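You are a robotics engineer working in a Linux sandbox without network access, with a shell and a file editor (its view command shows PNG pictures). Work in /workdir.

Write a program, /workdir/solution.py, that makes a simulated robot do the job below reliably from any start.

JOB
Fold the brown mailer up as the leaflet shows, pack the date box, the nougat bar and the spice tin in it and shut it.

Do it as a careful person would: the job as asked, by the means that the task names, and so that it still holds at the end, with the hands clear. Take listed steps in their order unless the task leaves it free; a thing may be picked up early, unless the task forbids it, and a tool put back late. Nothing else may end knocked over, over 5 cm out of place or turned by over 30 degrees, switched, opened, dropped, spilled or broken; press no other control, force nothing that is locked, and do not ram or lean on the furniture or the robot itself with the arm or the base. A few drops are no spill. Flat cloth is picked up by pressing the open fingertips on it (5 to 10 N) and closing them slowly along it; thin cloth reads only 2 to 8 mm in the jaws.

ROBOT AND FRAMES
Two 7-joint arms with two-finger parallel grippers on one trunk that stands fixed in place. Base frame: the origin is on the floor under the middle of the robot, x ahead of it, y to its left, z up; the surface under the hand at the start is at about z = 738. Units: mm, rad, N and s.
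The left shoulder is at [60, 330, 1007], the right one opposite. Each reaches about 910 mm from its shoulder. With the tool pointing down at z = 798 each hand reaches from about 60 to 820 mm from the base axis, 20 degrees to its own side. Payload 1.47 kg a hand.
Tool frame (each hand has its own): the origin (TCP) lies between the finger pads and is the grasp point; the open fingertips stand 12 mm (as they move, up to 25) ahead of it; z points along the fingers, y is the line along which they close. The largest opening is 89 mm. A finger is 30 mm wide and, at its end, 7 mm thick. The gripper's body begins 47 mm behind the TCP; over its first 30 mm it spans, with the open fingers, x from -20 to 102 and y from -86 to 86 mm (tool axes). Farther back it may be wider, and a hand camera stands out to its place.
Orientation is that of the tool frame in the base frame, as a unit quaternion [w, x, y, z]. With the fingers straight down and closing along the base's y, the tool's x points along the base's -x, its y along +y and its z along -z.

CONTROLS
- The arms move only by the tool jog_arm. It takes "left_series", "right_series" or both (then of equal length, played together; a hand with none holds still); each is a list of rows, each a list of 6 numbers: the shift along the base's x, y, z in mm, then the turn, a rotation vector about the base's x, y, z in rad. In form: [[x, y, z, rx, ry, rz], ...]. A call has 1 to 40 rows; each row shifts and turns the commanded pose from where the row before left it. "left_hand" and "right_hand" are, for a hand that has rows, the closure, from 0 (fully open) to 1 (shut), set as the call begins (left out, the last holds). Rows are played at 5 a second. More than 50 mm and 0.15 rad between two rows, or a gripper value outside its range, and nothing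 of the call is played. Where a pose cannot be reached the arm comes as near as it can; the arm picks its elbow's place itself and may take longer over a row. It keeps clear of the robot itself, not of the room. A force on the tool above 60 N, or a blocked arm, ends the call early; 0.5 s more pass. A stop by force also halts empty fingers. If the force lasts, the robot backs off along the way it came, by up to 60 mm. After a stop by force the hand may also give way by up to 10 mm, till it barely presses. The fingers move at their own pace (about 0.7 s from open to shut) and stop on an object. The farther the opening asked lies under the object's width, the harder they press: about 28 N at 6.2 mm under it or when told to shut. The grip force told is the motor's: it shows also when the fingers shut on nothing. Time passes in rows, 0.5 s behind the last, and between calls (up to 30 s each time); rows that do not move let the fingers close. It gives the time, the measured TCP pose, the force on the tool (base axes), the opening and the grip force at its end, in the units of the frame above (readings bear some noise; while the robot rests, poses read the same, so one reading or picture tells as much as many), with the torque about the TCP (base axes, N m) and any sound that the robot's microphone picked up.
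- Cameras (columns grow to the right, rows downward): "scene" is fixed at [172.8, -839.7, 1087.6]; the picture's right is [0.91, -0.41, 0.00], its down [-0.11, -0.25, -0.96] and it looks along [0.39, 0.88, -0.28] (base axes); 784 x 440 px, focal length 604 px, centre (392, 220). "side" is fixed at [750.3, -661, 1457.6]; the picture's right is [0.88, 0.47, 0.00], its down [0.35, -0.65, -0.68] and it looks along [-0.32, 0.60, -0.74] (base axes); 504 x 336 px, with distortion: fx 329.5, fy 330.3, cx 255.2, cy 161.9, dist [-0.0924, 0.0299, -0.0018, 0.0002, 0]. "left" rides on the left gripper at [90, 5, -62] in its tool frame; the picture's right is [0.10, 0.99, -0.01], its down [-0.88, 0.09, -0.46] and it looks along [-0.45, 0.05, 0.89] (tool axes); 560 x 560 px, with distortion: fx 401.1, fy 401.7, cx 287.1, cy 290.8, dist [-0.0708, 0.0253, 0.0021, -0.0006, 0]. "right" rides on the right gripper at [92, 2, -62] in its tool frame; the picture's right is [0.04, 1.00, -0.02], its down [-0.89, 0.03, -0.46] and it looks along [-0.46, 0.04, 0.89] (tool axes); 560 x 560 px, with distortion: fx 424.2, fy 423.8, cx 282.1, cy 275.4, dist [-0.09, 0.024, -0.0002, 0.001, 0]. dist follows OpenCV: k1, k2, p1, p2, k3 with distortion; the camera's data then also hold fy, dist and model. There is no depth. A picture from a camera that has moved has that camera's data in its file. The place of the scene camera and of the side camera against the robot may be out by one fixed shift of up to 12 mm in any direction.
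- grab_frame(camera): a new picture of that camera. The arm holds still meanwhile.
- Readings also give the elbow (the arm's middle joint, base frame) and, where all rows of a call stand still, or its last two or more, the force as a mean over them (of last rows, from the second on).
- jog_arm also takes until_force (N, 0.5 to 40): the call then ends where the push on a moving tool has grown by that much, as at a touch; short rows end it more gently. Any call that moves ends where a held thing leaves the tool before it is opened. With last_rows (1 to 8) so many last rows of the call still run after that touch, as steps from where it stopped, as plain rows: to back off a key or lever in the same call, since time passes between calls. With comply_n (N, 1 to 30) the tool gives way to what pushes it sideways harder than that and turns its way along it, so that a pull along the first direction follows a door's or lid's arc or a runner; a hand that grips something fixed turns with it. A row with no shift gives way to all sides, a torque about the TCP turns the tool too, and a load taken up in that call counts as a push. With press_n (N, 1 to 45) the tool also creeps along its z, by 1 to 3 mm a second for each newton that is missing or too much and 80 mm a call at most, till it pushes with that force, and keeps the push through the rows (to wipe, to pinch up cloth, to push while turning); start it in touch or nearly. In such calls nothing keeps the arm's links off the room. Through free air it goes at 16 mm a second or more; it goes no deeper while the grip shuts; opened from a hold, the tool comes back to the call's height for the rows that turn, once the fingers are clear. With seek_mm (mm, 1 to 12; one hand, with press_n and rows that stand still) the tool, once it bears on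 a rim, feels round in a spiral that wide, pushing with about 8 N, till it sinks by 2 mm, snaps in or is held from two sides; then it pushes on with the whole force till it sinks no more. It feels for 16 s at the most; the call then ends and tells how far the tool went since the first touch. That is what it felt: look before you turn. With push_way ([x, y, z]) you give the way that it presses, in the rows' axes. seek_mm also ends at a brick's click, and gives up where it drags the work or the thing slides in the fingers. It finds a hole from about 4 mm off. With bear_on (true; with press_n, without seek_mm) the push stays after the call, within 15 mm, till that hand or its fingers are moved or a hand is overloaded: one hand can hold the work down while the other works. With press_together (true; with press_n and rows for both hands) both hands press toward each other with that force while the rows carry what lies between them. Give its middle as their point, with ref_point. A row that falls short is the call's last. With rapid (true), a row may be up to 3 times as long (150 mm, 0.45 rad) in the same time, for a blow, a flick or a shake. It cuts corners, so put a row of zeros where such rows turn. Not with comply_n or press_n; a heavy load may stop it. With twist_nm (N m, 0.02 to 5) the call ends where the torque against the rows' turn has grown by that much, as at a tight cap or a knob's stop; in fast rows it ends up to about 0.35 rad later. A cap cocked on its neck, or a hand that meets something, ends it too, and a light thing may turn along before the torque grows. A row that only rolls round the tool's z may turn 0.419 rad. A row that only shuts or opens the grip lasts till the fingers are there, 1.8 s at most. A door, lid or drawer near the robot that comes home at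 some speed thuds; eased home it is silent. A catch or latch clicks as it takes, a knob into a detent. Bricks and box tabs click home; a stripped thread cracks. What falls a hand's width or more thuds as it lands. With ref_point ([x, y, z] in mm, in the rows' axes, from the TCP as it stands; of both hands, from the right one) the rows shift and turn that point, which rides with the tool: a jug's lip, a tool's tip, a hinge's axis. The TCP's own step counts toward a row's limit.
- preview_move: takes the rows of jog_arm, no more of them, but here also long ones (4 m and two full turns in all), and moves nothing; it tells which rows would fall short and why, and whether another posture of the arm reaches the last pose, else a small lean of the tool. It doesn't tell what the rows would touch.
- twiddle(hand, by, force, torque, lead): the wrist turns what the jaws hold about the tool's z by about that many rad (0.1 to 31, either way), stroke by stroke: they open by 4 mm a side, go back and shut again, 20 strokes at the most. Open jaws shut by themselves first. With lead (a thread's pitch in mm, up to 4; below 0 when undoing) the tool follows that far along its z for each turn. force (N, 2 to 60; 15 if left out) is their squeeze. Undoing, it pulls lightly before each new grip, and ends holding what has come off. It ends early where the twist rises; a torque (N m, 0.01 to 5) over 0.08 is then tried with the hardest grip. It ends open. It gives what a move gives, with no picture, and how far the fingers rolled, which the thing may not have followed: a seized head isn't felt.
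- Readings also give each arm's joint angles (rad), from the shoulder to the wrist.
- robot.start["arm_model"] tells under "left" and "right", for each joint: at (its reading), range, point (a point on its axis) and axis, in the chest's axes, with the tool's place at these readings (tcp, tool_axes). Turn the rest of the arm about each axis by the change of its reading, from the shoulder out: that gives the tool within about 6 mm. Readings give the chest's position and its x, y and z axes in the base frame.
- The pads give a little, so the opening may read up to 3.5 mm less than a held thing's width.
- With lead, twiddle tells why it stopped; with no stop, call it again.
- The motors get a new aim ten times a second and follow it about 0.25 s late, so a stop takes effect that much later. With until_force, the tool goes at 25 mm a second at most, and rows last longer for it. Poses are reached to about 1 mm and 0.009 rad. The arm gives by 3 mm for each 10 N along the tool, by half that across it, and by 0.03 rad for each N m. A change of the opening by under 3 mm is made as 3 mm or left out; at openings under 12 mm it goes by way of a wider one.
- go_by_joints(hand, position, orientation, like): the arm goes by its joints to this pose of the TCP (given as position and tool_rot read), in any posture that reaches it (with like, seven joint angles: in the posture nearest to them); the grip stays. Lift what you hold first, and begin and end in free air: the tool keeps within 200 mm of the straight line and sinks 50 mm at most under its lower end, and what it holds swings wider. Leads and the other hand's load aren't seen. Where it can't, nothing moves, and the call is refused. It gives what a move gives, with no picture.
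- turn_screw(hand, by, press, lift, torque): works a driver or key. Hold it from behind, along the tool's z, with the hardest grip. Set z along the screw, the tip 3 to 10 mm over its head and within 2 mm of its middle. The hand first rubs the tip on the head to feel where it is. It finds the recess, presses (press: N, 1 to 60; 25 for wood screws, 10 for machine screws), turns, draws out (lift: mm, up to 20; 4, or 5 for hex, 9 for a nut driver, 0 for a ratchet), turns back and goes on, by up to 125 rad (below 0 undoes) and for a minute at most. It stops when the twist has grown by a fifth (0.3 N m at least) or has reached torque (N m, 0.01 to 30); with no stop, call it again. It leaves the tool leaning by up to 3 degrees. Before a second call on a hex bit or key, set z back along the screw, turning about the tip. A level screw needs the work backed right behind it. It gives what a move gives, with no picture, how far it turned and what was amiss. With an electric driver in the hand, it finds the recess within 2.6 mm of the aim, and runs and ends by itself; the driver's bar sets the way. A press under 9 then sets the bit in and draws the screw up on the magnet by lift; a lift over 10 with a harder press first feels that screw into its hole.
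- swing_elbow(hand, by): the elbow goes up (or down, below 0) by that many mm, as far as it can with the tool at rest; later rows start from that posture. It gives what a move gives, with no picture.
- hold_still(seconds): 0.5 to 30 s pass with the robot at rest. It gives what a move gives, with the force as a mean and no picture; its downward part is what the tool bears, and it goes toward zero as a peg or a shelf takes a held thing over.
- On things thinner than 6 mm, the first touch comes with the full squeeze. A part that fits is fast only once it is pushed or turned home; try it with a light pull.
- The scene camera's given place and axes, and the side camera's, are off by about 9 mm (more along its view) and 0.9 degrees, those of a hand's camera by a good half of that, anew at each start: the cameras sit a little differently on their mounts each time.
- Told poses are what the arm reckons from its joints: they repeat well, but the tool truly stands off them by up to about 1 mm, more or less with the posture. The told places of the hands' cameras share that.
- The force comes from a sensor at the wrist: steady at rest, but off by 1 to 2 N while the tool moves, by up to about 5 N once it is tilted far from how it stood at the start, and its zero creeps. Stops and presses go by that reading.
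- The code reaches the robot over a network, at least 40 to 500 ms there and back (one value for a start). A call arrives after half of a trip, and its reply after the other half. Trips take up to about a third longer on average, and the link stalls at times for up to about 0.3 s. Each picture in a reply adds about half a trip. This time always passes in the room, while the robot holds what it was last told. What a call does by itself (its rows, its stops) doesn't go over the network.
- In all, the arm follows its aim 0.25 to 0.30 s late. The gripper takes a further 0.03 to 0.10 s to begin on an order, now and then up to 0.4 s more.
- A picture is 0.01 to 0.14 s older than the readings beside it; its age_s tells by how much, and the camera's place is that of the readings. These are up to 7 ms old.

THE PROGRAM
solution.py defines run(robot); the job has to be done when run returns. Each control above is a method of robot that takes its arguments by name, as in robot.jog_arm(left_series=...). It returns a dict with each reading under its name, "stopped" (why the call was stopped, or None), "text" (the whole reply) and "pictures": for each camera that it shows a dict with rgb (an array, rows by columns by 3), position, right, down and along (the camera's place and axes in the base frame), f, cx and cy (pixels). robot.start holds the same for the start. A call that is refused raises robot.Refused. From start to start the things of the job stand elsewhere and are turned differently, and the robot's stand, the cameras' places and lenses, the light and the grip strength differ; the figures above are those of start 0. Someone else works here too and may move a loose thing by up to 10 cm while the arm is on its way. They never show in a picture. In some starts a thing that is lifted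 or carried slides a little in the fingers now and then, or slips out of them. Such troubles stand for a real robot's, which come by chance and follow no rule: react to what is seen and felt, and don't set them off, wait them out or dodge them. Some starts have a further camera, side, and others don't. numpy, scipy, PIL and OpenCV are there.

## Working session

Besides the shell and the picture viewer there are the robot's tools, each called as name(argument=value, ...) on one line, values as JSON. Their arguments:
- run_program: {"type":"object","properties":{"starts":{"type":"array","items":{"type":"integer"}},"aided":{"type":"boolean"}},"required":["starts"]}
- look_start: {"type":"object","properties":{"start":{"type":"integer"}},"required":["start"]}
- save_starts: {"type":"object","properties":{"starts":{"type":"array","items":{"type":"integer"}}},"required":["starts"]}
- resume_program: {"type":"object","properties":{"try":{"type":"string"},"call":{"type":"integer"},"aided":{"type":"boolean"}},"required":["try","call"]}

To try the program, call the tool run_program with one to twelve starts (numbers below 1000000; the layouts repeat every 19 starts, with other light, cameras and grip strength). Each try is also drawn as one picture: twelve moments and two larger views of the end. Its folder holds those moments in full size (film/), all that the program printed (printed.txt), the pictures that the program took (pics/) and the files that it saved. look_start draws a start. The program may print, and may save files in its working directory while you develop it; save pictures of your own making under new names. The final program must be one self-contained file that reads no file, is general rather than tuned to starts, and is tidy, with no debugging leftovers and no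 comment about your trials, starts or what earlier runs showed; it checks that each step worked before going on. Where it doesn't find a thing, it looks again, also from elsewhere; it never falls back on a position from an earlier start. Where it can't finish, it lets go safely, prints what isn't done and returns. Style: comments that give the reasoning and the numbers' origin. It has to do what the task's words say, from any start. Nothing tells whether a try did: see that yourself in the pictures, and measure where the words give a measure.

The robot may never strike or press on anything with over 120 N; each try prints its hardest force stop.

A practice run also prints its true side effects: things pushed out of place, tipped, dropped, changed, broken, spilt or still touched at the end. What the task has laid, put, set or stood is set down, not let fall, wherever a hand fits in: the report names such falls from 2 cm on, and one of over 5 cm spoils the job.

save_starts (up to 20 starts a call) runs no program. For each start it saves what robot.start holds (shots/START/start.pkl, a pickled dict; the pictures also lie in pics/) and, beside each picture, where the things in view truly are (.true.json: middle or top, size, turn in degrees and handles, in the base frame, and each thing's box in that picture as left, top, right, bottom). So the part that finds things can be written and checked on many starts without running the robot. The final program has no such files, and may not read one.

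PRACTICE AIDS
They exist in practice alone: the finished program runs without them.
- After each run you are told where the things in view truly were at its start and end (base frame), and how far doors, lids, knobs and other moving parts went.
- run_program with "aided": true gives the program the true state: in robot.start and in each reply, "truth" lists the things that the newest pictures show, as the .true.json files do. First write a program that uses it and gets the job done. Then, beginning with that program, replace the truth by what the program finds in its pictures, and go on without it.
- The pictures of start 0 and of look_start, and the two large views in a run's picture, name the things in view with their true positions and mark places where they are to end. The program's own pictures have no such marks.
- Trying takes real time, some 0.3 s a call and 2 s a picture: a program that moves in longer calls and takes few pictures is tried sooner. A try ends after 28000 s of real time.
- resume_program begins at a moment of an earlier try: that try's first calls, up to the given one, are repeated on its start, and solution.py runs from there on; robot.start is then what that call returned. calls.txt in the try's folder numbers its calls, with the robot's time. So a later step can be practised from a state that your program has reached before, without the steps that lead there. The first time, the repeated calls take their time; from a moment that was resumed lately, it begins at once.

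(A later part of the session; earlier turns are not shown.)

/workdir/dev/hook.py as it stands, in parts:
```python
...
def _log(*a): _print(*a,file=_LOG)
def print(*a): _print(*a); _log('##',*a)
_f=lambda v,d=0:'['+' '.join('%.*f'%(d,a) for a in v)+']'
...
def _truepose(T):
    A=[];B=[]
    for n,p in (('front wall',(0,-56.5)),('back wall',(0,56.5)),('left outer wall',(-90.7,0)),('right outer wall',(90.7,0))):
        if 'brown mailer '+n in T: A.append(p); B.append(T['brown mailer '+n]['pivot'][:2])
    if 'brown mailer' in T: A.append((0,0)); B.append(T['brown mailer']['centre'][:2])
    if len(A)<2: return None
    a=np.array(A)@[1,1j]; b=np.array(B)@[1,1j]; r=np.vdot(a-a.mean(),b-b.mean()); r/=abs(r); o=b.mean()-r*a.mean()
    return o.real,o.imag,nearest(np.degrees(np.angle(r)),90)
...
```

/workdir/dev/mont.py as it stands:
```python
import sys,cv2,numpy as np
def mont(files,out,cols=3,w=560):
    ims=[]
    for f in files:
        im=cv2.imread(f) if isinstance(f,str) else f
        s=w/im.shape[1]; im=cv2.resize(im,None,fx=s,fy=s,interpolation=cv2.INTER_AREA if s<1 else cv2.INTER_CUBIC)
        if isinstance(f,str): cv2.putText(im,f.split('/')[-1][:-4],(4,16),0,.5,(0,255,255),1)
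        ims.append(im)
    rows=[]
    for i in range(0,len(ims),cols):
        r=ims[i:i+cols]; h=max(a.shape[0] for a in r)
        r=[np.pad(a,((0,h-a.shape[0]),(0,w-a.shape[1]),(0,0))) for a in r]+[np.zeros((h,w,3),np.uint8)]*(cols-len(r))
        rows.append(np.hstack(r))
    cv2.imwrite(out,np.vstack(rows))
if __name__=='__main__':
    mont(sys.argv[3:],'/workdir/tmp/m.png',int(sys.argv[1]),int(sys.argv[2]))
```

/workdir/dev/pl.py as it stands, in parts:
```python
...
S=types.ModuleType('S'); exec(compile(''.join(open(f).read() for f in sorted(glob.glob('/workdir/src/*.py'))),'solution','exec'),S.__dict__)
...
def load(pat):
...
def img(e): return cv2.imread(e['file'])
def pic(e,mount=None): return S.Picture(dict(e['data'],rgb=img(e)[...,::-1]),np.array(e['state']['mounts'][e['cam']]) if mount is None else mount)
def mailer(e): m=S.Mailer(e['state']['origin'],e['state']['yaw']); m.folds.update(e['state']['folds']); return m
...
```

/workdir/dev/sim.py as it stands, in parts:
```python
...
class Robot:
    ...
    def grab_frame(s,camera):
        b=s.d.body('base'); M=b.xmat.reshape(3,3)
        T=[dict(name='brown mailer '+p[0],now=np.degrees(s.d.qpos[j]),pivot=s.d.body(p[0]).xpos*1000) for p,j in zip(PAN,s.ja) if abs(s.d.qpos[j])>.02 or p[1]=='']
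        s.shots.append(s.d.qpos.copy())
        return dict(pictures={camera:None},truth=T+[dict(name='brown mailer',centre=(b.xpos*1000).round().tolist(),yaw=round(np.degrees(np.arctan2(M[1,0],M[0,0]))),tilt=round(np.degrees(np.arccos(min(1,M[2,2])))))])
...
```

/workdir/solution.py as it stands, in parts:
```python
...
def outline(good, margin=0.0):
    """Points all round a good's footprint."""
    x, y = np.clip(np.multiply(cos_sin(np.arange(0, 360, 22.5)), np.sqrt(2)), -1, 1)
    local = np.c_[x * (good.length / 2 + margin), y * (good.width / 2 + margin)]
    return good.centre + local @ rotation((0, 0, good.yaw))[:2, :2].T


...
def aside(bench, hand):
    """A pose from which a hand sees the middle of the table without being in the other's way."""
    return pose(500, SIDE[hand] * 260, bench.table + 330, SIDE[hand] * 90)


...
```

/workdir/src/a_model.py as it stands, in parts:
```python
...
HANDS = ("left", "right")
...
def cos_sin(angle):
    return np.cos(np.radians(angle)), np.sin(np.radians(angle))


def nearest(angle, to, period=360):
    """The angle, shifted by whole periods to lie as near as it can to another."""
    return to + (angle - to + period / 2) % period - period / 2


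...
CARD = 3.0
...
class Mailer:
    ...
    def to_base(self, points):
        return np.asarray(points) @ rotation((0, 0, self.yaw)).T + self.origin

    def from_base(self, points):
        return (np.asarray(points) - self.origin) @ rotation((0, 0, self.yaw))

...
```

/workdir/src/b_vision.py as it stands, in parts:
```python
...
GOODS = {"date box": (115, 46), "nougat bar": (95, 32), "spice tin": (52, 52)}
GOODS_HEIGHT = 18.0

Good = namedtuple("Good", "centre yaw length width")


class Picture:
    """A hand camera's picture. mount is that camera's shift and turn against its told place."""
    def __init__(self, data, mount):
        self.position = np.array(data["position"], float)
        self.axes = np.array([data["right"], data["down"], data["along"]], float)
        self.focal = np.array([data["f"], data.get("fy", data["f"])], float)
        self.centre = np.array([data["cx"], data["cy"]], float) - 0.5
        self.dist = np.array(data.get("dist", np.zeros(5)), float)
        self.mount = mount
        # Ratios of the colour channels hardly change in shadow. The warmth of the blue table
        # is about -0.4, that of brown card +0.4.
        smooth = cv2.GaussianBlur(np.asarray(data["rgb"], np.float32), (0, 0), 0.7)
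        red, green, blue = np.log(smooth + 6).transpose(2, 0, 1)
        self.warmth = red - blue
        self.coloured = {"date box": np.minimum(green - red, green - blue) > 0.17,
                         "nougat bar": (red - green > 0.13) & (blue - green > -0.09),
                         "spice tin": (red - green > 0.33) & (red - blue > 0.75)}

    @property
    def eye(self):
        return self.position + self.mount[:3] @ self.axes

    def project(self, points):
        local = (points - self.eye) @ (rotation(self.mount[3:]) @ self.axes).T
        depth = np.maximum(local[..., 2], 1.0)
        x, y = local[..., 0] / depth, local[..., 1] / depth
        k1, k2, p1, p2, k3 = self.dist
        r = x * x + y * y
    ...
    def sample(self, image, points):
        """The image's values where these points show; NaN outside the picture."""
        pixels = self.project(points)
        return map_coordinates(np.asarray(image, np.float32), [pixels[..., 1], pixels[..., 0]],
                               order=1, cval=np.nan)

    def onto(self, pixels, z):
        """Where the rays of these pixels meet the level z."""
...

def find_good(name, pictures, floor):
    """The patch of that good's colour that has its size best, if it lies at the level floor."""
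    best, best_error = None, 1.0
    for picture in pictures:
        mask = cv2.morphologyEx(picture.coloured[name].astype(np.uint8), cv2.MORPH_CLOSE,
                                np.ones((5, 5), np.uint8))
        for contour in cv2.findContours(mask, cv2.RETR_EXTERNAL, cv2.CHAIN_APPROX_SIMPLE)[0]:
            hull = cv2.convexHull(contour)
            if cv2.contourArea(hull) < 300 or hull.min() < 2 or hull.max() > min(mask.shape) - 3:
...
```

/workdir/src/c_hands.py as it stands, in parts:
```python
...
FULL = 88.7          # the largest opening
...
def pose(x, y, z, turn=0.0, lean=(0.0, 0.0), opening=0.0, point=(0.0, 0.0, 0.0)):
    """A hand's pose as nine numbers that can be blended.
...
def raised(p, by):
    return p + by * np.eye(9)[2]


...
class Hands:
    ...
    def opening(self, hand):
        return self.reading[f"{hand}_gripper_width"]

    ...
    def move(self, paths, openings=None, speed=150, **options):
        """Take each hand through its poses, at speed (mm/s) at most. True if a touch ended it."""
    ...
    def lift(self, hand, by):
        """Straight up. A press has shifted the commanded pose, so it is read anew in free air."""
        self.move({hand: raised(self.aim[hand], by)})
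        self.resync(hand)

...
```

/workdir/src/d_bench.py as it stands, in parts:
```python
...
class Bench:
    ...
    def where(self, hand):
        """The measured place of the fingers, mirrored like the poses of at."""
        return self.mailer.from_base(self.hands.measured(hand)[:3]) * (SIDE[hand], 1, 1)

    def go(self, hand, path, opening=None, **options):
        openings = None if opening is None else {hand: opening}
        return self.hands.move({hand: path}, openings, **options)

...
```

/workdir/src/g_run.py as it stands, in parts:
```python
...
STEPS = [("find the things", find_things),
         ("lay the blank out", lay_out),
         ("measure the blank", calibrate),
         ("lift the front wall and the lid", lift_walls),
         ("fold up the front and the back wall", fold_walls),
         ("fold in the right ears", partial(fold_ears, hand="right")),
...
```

```bash
cd /workdir && cat > tmp/x1.py <<'E'

def drag_test(b):
    def tr(tag):
        b.robot.T={}; b.robot.grab_frame(camera='left'); tp=_truepose(b.robot.T)
        _log('@@',tag,_f(b.mailer.from_base([tp[0],tp[1],b.table])[:2],1),'%.1f'%(tp[2]-b.mailer.yaw)); b.mailer.origin[:2]=tp[:2]; b.mailer.yaw=tp[2]
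    b.hands.move({h:aside(b,h) for h in HANDS}); tr('start')
    h='right'; P=dict(push_way=[0,0,-1])
    for tag,w,n,d,turn,lean in (('shut 10N y+30',0,10,(0,30),0,0),('shut 25N y-30',0,25,(0,-30),0,0),('shut 4N x+30',0,4,(30,0),0,0),('open 4N x-30',FULL,4,(-30,0),0,0),('open 12N y+30',FULL,12,(0,30),0,0),('open 20N turn 15',FULL,20,(0,0),15,0)):
        on=pose(*b.mailer.to_base((0,10,CARD)),0,opening=w)
        b.go(h,[raised(on,40),raised(on,40),raised(on,6),raised(on,2)],w)
        b.go(h,[on]*4,press_n=n,**P)
        b.go(h,[on+np.r_[d,0,turn,np.zeros(5)]*f for f in np.linspace(.2,1,5)],press_n=n,**P); _log('   torque',b.hands.reading['right_ft_torque'],'F',b.hands.reading['right_wrist_force'],'w',b.hands.opening(h))
        b.hands.lift(h,30); tr(tag)
STEPS[1]=('drag test',drag_test)
E
dev/mk last=1 tries=1 extra=tmp/x1.py
```

```text
(no output)
```

run_program(starts=[3,18,17], aided=true)

```text
start 3: the program ran to its end; ended at 81 s after 45 calls; force stops 0; side effects: none; picture: runs/027_start3/film.png
truly, at the start (base frame, mm): brown mailer middle [509.0, -17.0, 738.0], turned 79.0 degrees; date box middle [660.0, -304.0, 746.0], turned -171.0 degrees; brown mailer inside top [505.0, -17.0, 740.0], turned 79.0 degrees; nougat bar middle [598.0, 266.0, 745.0], turned 155.0 degrees; spice tin middle [515.0, -311.0, 746.0], turned -100.0 degrees; brown mailer right back ear middle [449.0, 109.0, 738.0], turned to 0.0 degrees (shut 90.0, open 0.0); brown mailer left inner wall middle [473.0, -198.0, 738.0], turned to 0.0 degrees (shut 90.0, open 0.0); brown mailer right outer wall middle [533.0, 100.0, 738.0], turned to -0.0 degrees (shut 90.0, open 0.0); brown mailer left wall top middle [479.0, -167.0, 738.0], turned to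 0.0 degrees (shut 90.0, open 0.0); brown mailer right lid wing middle [362.0, 115.0, 738.0], turned to 0.0 degrees (shut 90.0, open 0.0); brown mailer right wall top middle [539.0, 132.0, 738.0], turned to 0.0 degrees (shut 90.0, open 0.0); brown mailer back wall middle [425.0, 0.0, 738.0], turned to -0.0 degrees (shut 90.0, open 0.0); brown mailer right inner wall middle [545.0, 163.0, 738.0], turned to 0.0 degrees (shut 90.0, open 0.0); brown mailer left outer wall middle [485.0, -135.0, 738.0], turned to -0.0 degrees (shut 90.0, open 0.0); brown mailer lid middle [343.0, 16.0, 738.0], turned to -0.0 degrees (shut 90.0, open 0.0); brown mailer left back ear middle [404.0, -111.0, 738.0], turned to 0.0 degrees (shut 90.0, open 0.0)
truly, at the end (base frame, mm): brown mailer middle [510.0, -23.0, 738.0], turned 79.0 degrees; date box middle [660.0, -304.0, 746.0], turned -171.0 degrees; brown mailer inside top [507.0, -22.0, 740.0], turned 79.0 degrees; nougat bar middle [598.0, 266.0, 745.0], turned 155.0 degrees; spice tin middle [515.0, -311.0, 746.0], turned -100.0 degrees; brown mailer back wall middle [426.0, -6.0, 739.0], turned to 0.0 degrees (shut 90.0, open 0.0); brown mailer front wall middle [594.0, -40.0, 739.0], turned to 0.1 degrees (shut 90.0, open 0.0); brown mailer left outer wall middle [487.0, -141.0, 739.0], turned to 0.0 degrees (shut 90.0, open 0.0); brown mailer right outer wall middle [534.0, 95.0, 739.0], turned to 0.0 degrees (shut 90.0, open 0.0); brown mailer left back ear middle [406.0, -116.0, 739.0], turned to 0.0 degrees (shut 90.0, open 0.0); brown mailer right back ear middle [450.0, 104.0, 739.0], turned to 0.0 degrees (shut 90.0, open 0.0); brown mailer left front ear middle [571.0, -150.0, 739.0], turned to 0.0 degrees (shut 90.0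, open 0.0); brown mailer right front ear middle [615.0, 70.0, 739.0], turned to 0.0 degrees (shut 90.0, open 0.0); brown mailer left wall top middle [480.0, -172.0, 739.0], turned to -0.0 degrees (shut 90.0, open 0.0); brown mailer right wall top middle [541.0, 126.0, 739.0], turned to -0.0 degrees (shut 90.0, open 0.0); brown mailer lid middle [344.0, 11.0, 738.0], turned to -0.1 degrees (shut 90.0, open 0.0)
truly, parts that move: brown mailer right back ear turns from 90 (shut) to 0 (open) degrees: 0 at the start, 0 to 0 on the way, 0 at the end; brown mailer left inner wall turns from 90 (shut) to 0 (open) degrees: 0 at the start, 0 to 0 on the way, -0 at the end; brown mailer right outer wall turns from 90 (shut) to 0 (open) degrees: -0 at the start, -0 to -0 on the way, 0 at the end; brown mailer left wall top turns from 90 (shut) to 0 (open) degrees: 0 at the start, 0 to 0 on the way, -0 at the end; brown mailer right lid wing turns from 90 (shut) to 0 (open) degrees: 0 at the start, 0 to 0 on the way, 0 at the end; brown mailer right wall top turns from 90 (shut) to 0 (open) degrees: 0 at the start, 0 to 0 on the way, -0 at the end; brown mailer back wall turns from 90 (shut) to 0 (open) degrees: -0 at the start, -0 to -0 on the way, 0 at the end; brown mailer right inner wall turns from 90 (shut) to 0 (open) degrees: 0 at the start, 0 to 0 on the way, -0 at the end
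The mailer is folded, packed and shut.

start 18: the program ran to its end; ended at 84 s after 51 calls; force stops 0; side effects: none; picture: runs/027_start18/film.png
truly, at the start (base frame, mm): brown mailer middle [476.0, -28.0, 750.0], turned -84.0 degrees; date box middle [698.0, 354.0, 758.0], turned -34.0 degrees; brown mailer inside top [480.0, -28.0, 752.0], turned -84.0 degrees; nougat bar middle [491.0, -304.0, 757.0], turned -77.0 degrees; spice tin middle [816.0, -224.0, 757.0], turned -133.0 degrees; brown mailer left inner wall middle [456.0, 155.0, 750.0], turned to 0.0 degrees (shut 90.0, open 0.0); brown mailer left wall top middle [460.0, 123.0, 750.0], turned to 0.0 degrees (shut 90.0, open 0.0); brown mailer left outer wall middle [463.0, 91.0, 750.0], turned to -0.0 degrees (shut 90.0, open 0.0); brown mailer left front ear middle [380.0, 74.0, 750.0], turned to -0.0 degrees (shut 90.0, open 0.0); brown mailer right front ear middle [405.0, -149.0, 750.0], turned to -0.0 degrees (shut 90.0, open 0.0); brown mailer right inner wall middle [497.0, -211.0, 750.0], turned to 0.0 degrees (shut 90.0, open 0.0); brown mailer right wall top middle [493.0, -179.0, 750.0], turned to 0.0 degrees (shut 90.0, open 0.0); brown mailer right outer wall middle [490.0, -147.0, 750.0], turned to -0.0 degrees (shut 90.0, open 0.0); brown mailer left back ear middle [548.0, 93.0, 750.0], turned to 0.0 degrees (shut 90.0, open 0.0); brown mailer front wall middle [392.0, -37.0, 750.0], turned to 0.0 degrees (shut 90.0, open 0.0); brown mailer right back ear middle [573.0, -130.0, 750.0], turned to 0.0 degrees (shut 90.0, open 0.0)
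truly, at the end (base frame, mm): brown mailer middle [492.0, 14.0, 750.0], turned -71.0 degrees; date box middle [698.0, 354.0, 758.0], turned -34.0 degrees; brown mailer inside top [496.0, 15.0, 752.0], turned -71.0 degrees; nougat bar middle [491.0, -304.0, 757.0], turned -77.0 degrees; spice tin middle [816.0, -224.0, 757.0], turned -133.0 degrees; brown mailer back wall middle [573.0, 41.0, 750.0], turned to 0.0 degrees (shut 90.0, open 0.0); brown mailer front wall middle [411.0, -14.0, 750.0], turned to 0.0 degrees (shut 90.0, open 0.0); brown mailer right outer wall middle [530.0, -100.0, 750.0], turned to 0.1 degrees (shut 90.0, open 0.0); brown mailer left outer wall middle [454.0, 127.0, 750.0], turned to 0.1 degrees (shut 90.0, open 0.0); brown mailer right back ear middle [608.0, -66.0, 750.0], turned to 0.0 degrees (shut 90.0, open 0.0); brown mailer left back ear middle [536.0, 147.0, 750.0], turned to 0.0 degrees (shut 90.0, open 0.0); brown mailer right front ear middle [448.0, -120.0, 750.0], turned to 0.0 degrees (shut 90.0, open 0.0); brown mailer left front ear middle [377.0, 93.0, 750.0], turned to 0.0 degrees (shut 90.0, open 0.0); brown mailer right wall top middle [541.0, -131.0, 750.0], turned to -0.0 degrees (shut 90.0, open 0.0); brown mailer left wall top middle [444.0, 158.0, 750.0], turned to 0.0 degrees (shut 90.0, open 0.0); brown mailer lid middle [653.0, 67.0, 750.0], turned to -0.0 degrees (shut 90.0, open 0.0)
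truly, parts that move: brown mailer left inner wall turns from 90 (shut) to 0 (open) degrees: 0 at the start, 0 to 0 on the way, -0 at the end; brown mailer left wall top turns from 90 (shut) to 0 (open) degrees: 0 at the start, 0 to 0 on the way, 0 at the end; brown mailer left outer wall turns from 90 (shut) to 0 (open) degrees: -0 at the start, -0 to 0.1 on the way, 0.1 at the end; brown mailer left front ear turns from 90 (shut) to 0 (open) degrees: -0 at the start, -0 to -0 on the way, 0 at the end; brown mailer right front ear turns from 90 (shut) to 0 (open) degrees: -0 at the start, -0 to -0 on the way, 0 at the end; brown mailer right inner wall turns from 90 (shut) to 0 (open) degrees: 0 at the start, 0 to 0 on the way, -0 at the end; brown mailer right wall top turns from 90 (shut) to 0 (open) degrees: 0 at the start, 0 to 0 on the way, -0 at the end; brown mailer right outer wall turns from 90 (shut) to 0 (open) degrees: -0 at the start, -0 to 0.1 on the way, 0.1 at the end
The mailer is folded, packed and shut.

start 17: the program ran to its end; ended at 74 s after 44 calls; force stops 0; side effects: the hand isn't clear of parcel; picture: runs/027_start17/film.png
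truly, at the start (base frame, mm): brown mailer middle [603.0, -1.0, 741.0], turned 118.0 degrees; date box middle [678.0, -285.0, 749.0], turned 113.0 degrees; brown mailer inside top [599.0, -3.0, 743.0], turned 118.0 degrees; nougat bar middle [632.0, 299.0, 748.0], turned -14.0 degrees; spice tin middle [572.0, -286.0, 749.0], turned -118.0 degrees; brown mailer left lid wing middle [501.0, -170.0, 741.0], turned to 0.0 degrees (shut 90.0, open 0.0); brown mailer tuck flap middle [383.0, -120.0, 741.0], turned to -0.0 degrees (shut 90.0, open 0.0); brown mailer lid middle [453.0, -81.0, 741.0], turned to -0.0 degrees (shut 90.0, open 0.0); brown mailer left back ear middle [582.0, -140.0, 741.0], turned to 0.0 degrees (shut 90.0, open 0.0); brown mailer back wall middle [527.0, -42.0, 741.0], turned to -0.0 degrees (shut 90.0, open 0.0); brown mailer right inner wall middle [515.0, 161.0, 741.0], turned to 0.0 degrees (shut 90.0, open 0.0); brown mailer right wall top middle [530.0, 133.0, 741.0], turned to 0.0 degrees (shut 90.0, open 0.0); brown mailer left outer wall middle [660.0, -106.0, 741.0], turned to -0.0 degrees (shut 90.0, open 0.0); brown mailer right lid wing middle [405.0, 7.0, 741.0], turned to 0.0 degrees (shut 90.0, open 0.0); brown mailer right back ear middle [475.0, 58.0, 741.0], turned to 0.0 degrees (shut 90.0, open 0.0); brown mailer left wall top middle [675.0, -135.0, 741.0], turned to 0.0 degrees (shut 90.0, open 0.0)
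truly, at the end (base frame, mm): brown mailer middle [616.0, 42.0, 741.0], turned 132.0 degrees; date box middle [678.0, -285.0, 749.0], turned 113.0 degrees; brown mailer inside top [613.0, 39.0, 743.0], turned 132.0 degrees; nougat bar middle [632.0, 299.0, 748.0], turned -14.0 degrees; spice tin middle [572.0, -286.0, 749.0], turned -118.0 degrees; brown mailer back wall middle [553.0, -16.0, 741.0], turned to 0.0 degrees (shut 90.0, open 0.0); brown mailer front wall middle [679.0, 100.0, 741.0], turned to 0.0 degrees (shut 90.0, open 0.0); brown mailer left outer wall middle [697.0, -47.0, 741.0], turned to 0.1 degrees (shut 90.0, open 0.0); brown mailer right outer wall middle [535.0, 131.0, 741.0], turned to 0.0 degrees (shut 90.0, open 0.0); brown mailer left back ear middle [630.0, -98.0, 741.0], turned to 0.0 degrees (shut 90.0, open 0.0); brown mailer right back ear middle [478.0, 68.0, 741.0], turned to 0.0 degrees (shut 90.0, open 0.0); brown mailer left front ear middle [754.0, 16.0, 741.0], turned to 0.0 degrees (shut 90.0, open 0.0); brown mailer right front ear middle [603.0, 182.0, 741.0], turned to 0.0 degrees (shut 90.0, open 0.0); brown mailer left wall top middle [719.0, -70.0, 741.0], turned to -0.0 degrees (shut 90.0, open 0.0); brown mailer right wall top middle [513.0, 154.0, 741.0], turned to -0.0 degrees (shut 90.0, open 0.0); brown mailer lid middle [491.0, -72.0, 741.0], turned to -0.0 degrees (shut 90.0, open 0.0)
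truly, parts that move: brown mailer left lid wing turns from 90 (shut) to 0 (open) degrees: 0 at the start, 0 to 0 on the way, 0 at the end; brown mailer tuck flap turns from 90 (shut) to 0 (open) degrees: -0 at the start, -0 to -0 on the way, -0 at the end; brown mailer lid turns from 90 (shut) to 0 (open) degrees: -0 at the start, -0 to -0 on the way, -0 at the end; brown mailer left back ear turns from 90 (shut) to 0 (open) degrees: 0 at the start, 0 to 0 on the way, 0 at the end; brown mailer back wall turns from 90 (shut) to 0 (open) degrees: -0 at the start, -0 to -0 on the way, 0 at the end; brown mailer right inner wall turns from 90 (shut) to 0 (open) degrees: 0 at the start, 0 to 0 on the way, -0 at the end; brown mailer right wall top turns from 90 (shut) to 0 (open) degrees: 0 at the start, 0 to 0 on the way, -0 at the end; brown mailer left outer wall turns from 90 (shut) to 0 (open) degrees: -0 at the start, -0 to 0.1 on the way, 0.1 at the end
The mailer is folded, packed and shut.
```

```bash
cd /workdir; for d in runs/027*; do echo $d; grep -E '^@@|^   |^##' $d/log.txt | cut -c1-200; done
```

```text
runs/027_start17
@@ start [-1.2 4.3] 0.7
   torque [-0.05, 0.12, 0.02] F [-0.3, -1.3, 9.9] w 0.0
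@@ shut 10N y+30 [24.3 -15.8] -0.4
   torque [0.06, 0.29, -0.03] F [-0.4, 3.5, 24.3] w 0.0
@@ shut 25N y-30 [-24.0 6.9] -0.4
   torque [-0.01, -0.01, -0.01] F [-0.7, -0.3, 4.8] w 0.0
@@ shut 4N x+30 [-13.6 -26.3] 0.1
   torque [-0.02, 0.05, 0.01] F [0.7, -0.2, 4.7] w 89.0
@@ open 4N x-30 [13.9 25.9] -0.1
   torque [-0.14, 0.13, 0.01] F [-0.2, -1.5, 10.9] w 89.6
@@ open 12N y+30 [26.2 -16.7] 0.1
   torque [0.13, 0.21, -0.25] F [0.0, 0.6, 19.3] w 89.9
@@ open 20N turn 15 [4.0 -4.9] 14.4
## The mailer is folded, packed and shut.
## end t73 real 72 cpu 3
runs/027_start18
@@ start [-6.0 -1.7] -179.9
   torque [0.0, 0.01, 0.0] F [0.1, -2.4, 9.0] w 0.0
@@ shut 10N y+30 [-28.5 5.8] -0.3
   torque [0.14, 0.31, -0.03] F [-0.3, 5.4, 24.7] w 0.0
@@ shut 25N y-30 [21.6 2.5] 0.6
   torque [0.02, 0.08, 0.0] F [-0.5, -0.2, 2.9] w 0.0
@@ shut 4N x+30 [2.3 27.1] -0.0
   torque [0.08, 0.06, 0.01] F [1.0, -0.6, 4.6] w 89.2
@@ open 4N x-30 [-4.2 -27.9] 0.0
   torque [-0.24, 0.1, 0.03] F [0.2, -2.9, 10.5] w 89.6
@@ open 12N y+30 [-27.9 5.8] -0.3
   torque [0.12, 0.19, -0.37] F [0.0, 0.5, 18.0] w 90.4
@@ open 20N turn 15 [-2.2 5.5] 12.3
## The mailer is folded, packed and shut.
## end t83 real 85 cpu 8
runs/027_start3
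@@ start [1.9 -3.4] -0.3
   torque [-0.13, 0.02, 0.02] F [-0.7, -6.7, 10.7] w 0.0
@@ shut 10N y+30 [0.0 0.0] 0.0
   torque [0.28, 0.33, -0.14] F [-1.7, 13.2, 21.7] w 0.0
@@ shut 25N y-30 [-7.6 -2.8] 0.0
   torque [-0.02, 0.08, 0.0] F [-3.1, 0.1, 5.1] w 0.0
@@ shut 4N x+30 [0.0 -0.2] -0.2
   torque [0.0, -0.01, 0.02] F [2.1, -0.3, 3.2] w 88.7
@@ open 4N x-30 [0.0 0.0] 0.0
   torque [-0.31, 0.12, 0.02] F [0.2, -5.0, 10.3] w 90.1
@@ open 12N y+30 [1.9 0.6] 0.2
   torque [-0.14, 0.15, -0.45] F [-1.1, 0.3, 18.3] w 91.6
@@ open 20N turn 15 [0.0 0.0] 0.0
## The mailer is folded, packed and shut.
## end t80 real 70 cpu 3
```

```bash
cd /workdir
python - <<'E'
p='/workdir/src/b_vision.py'; s=open(p).read()
a=s.index('        self.coloured = {'); b=s.index('    @property\n    def eye')
s=s[:a]+'''        self.coloured = {"date box": np.minimum(green - red, green - blue) > 0.12,
                         "nougat bar": (red - green > 0.1) & (blue - green > -0.09),
                         "spice tin": (red - green > 0.25) & (red - blue > 0.45)}
        # Shadow and gloss make the table's colour paler but keep its hue. What has another hue,
        # or is both pale and bright, as a glossy carton is, lies on the table or beyond it.
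        tint = (red - green) + 1j * (blue - green)
        bluest = self.warmth <= np.percentile(self.warmth, 20)
        tint /= np.median(tint.real[bluest]) + 1j * np.median(tint.imag[bluest]) + 1e-6
        bright = green > np.median(green[bluest]) + 0.35
        self.foreign = (tint.real < np.where(bright, 0.3, 0.1)) | (np.abs(tint.imag) > 0.45)

'''+s[b:]
a=s.index('def find_good')
s=s[:a]+'''def patches(picture, name):
    """Outlines of whatever stands out from the table and has some of that good's colour. A good
    that touches something else in the picture is told from it by its colour alone."""
    coloured = picture.coloured[name]
    for mask in (picture.foreign, coloured):
        mask = cv2.medianBlur(mask.astype(np.uint8), 3)
        mask = cv2.morphologyEx(mask, cv2.MORPH_CLOSE, np.ones((3, 3), np.uint8))
        for contour in cv2.findContours(mask, cv2.RETR_LIST, cv2.CHAIN_APPROX_SIMPLE)[0]:
            hull = cv2.convexHull(contour)
            if cv2.contourArea(contour) > 300 and 1 < hull.min() and hull.max() < len(mask) - 2:
                if coloured[cv2.fillConvexPoly(0 * mask, hull, 1) > 0].mean() > COLOUR_SHARE[name]:
                    yield hull


def find_good(name, pictures, floor):
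    """The patch that has that good's size best, if it lies on the table at the level floor."""
    best, best_error = None, 1.0
    for picture in pictures:
        for hull in patches(picture, name):
            # The patch shows the top and some sides. What it covers both at the level of the
            # top and at that of the foot is the footprint.
            foot, top = (picture.onto(hull, z).astype(np.float32)
                         for z in (floor + 1, floor + GOODS_HEIGHT))
            area, footprint = cv2.intersectConvexConvex(foot, top)
            if area < 500:
                continue
            centre, (length, width), yaw = cv2.minAreaRect(footprint)
            if length < width:
                length, width, yaw = width, length, yaw + 90
            slant = np.linalg.norm(centre - picture.eye[:2]) / (picture.eye[2] - floor)
            error = (abs(length / GOODS[name][0] - 1) / 0.35 + abs(width / GOODS[name][1] - 1) / 0.6
                     + 0.2 * slant)
            round_it = np.c_[centre + (length / 2 + 12) * np.c_[cos_sin(np.arange(0, 360, 10))],
                             np.full(36, floor)]
            on_table = np.mean(picture.sample(picture.foreign, round_it) < 0.5) > 0.3
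            if error < best_error and on_table:
                best, best_error = Good(np.array(centre), yaw, length, width), error
    return best

'''
s=s.replace('GOODS_HEIGHT = 18.0\n','GOODS_HEIGHT = 18.0\n# How much of a good must show its colour: green, pink, and the orange rim of the tin\'s pale lid.\nCOLOUR_SHARE = {"date box": 0.1, "nougat bar": 0.3, "spice tin": 0.03}\n')
open(p,'w').write(s)
E
cat > dev/tg.py <<'E'
from pl import *
T=pickle.load(open('/workdir/tmp/truth.pkl','rb')); cases=[]
if 's' in sys.argv[1:]:
  for n in range(19):
    s=pickle.load(open(f'/workdir/shots/{n}/start.pkl','rb'))
    for h in S.HANDS: cases.append(('s%d%s'%(n,h[0]),lambda s=s,h=h:S.Picture(s['pictures'][h],np.zeros(6)),s['pictures'][h]['rgb'][...,::-1],T[n],T[n]['brown mailer']['centre'][2]-1.5))
for pat in sys.argv[1:]:
  for e in load(pat):
    if (e['who'].startswith('pick') or e['n']<10) : cases.append((e['run'][:3]+'_'+e['run'][9:]+'#%d'%e['n'],lambda e=e:pic(e),img(e),e['T'],e['state']['origin'][2]))
bad=[];E={k:[] for k in S.GOODS}
for tg,p,im,t,z in cases:
    p=p()
    for k in S.GOODS:
        if k in t: z=t[k]['centre'][2]-t[k]['size'][2]/2
        g=S.find_good(k,[p],z)
        if k not in t:
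            if g: print('false',tg,k)
            continue
        c=np.array(t[k]['centre']); uv=p.project(np.insert(S.outline(S.Good(c[:2],t[k]['yaw'],*t[k]['size'][:2]),6),2,c[2],axis=1))
        vis=uv.min()>0 and uv[:,0].max()<560 and uv[:,1].max()<400
        er=g and np.r_[g.centre-c[:2],S.nearest(g.yaw-t[k]['yaw'],0,180)*(k!='spice tin'),g.length-t[k]['size'][0],g.width-t[k]['size'][1]]
        if g and vis: E[k].append(er)
        if (vis and (g is None or (np.abs(er)>[18,18,4,9,7]).any())) or (g and np.abs(er[:2]).max()>35):
            print(tg,k,g and er.round(0)); u=np.clip(uv.mean(0),0,559).astype(int); r=int(np.clip(np.ptp(uv,axis=0).max()*.7,20,200)); sl=np.s_[max(0,u[1]-r):u[1]+r,max(0,u[0]-r):u[0]+r]
            bad+=[np.ascontiguousarray(im[sl]),(np.dstack([p.foreign,p.coloured[k],p.foreign])[sl]*255).astype(np.uint8)]
for k in E: print(k,len(E[k]),np.mean(E[k],0).round(1),np.std(E[k],0).round(1))
if bad: mont([cv2.resize(b,(150,150)) for b in bad[:40]],'/workdir/tmp/m.png',8,150)
E
cd dev; python tg.py s '02[67]*'
```

```text
027_18#7 spice tin None
date box 21 [-1.6 -0.8 -0.1 -2.5 -0.3] [4.3 3.2 0.4 2.1 0.8]
nougat bar 20 [-2.6 -0.2  0.1 -2.7 -0.8] [3.3 3.2 0.6 1.9 1.5]
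spice tin 19 [-0.8 -1.7  0.  -0.8 -2. ] [4.8 4.  0.  1.3 1.4]
```

View /workdir/tmp/m.png

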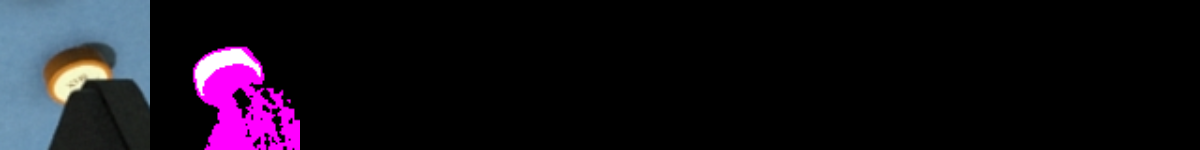

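```bash
cd /workdir; wc src/*; ls dev; ls runs 2>/dev/null | tail; ls
```

```text
  167  1053  7763 src/a_model.py
  211  1389 11214 src/b_vision.py
  162   890  7350 src/c_hands.py
  120   642  5793 src/d_bench.py
  248  1432 11555 src/e_goods.py
  390  2264 17769 src/f_fold.py
  122   738  5982 src/g_run.py
 1420  8408 67426 total
cam.py
hook.py
lf
lg
ls
mk
mont.py
pl.py
sim.py
ss
stand.py
tg.py
xlib.py
021_start3
022_start3
023_start3
024_start3
025_start3
026_start0
026_start3
027_start17
027_start18
027_start3
dev
pics
runs
shots
solution.py
src
start0
tmp
```

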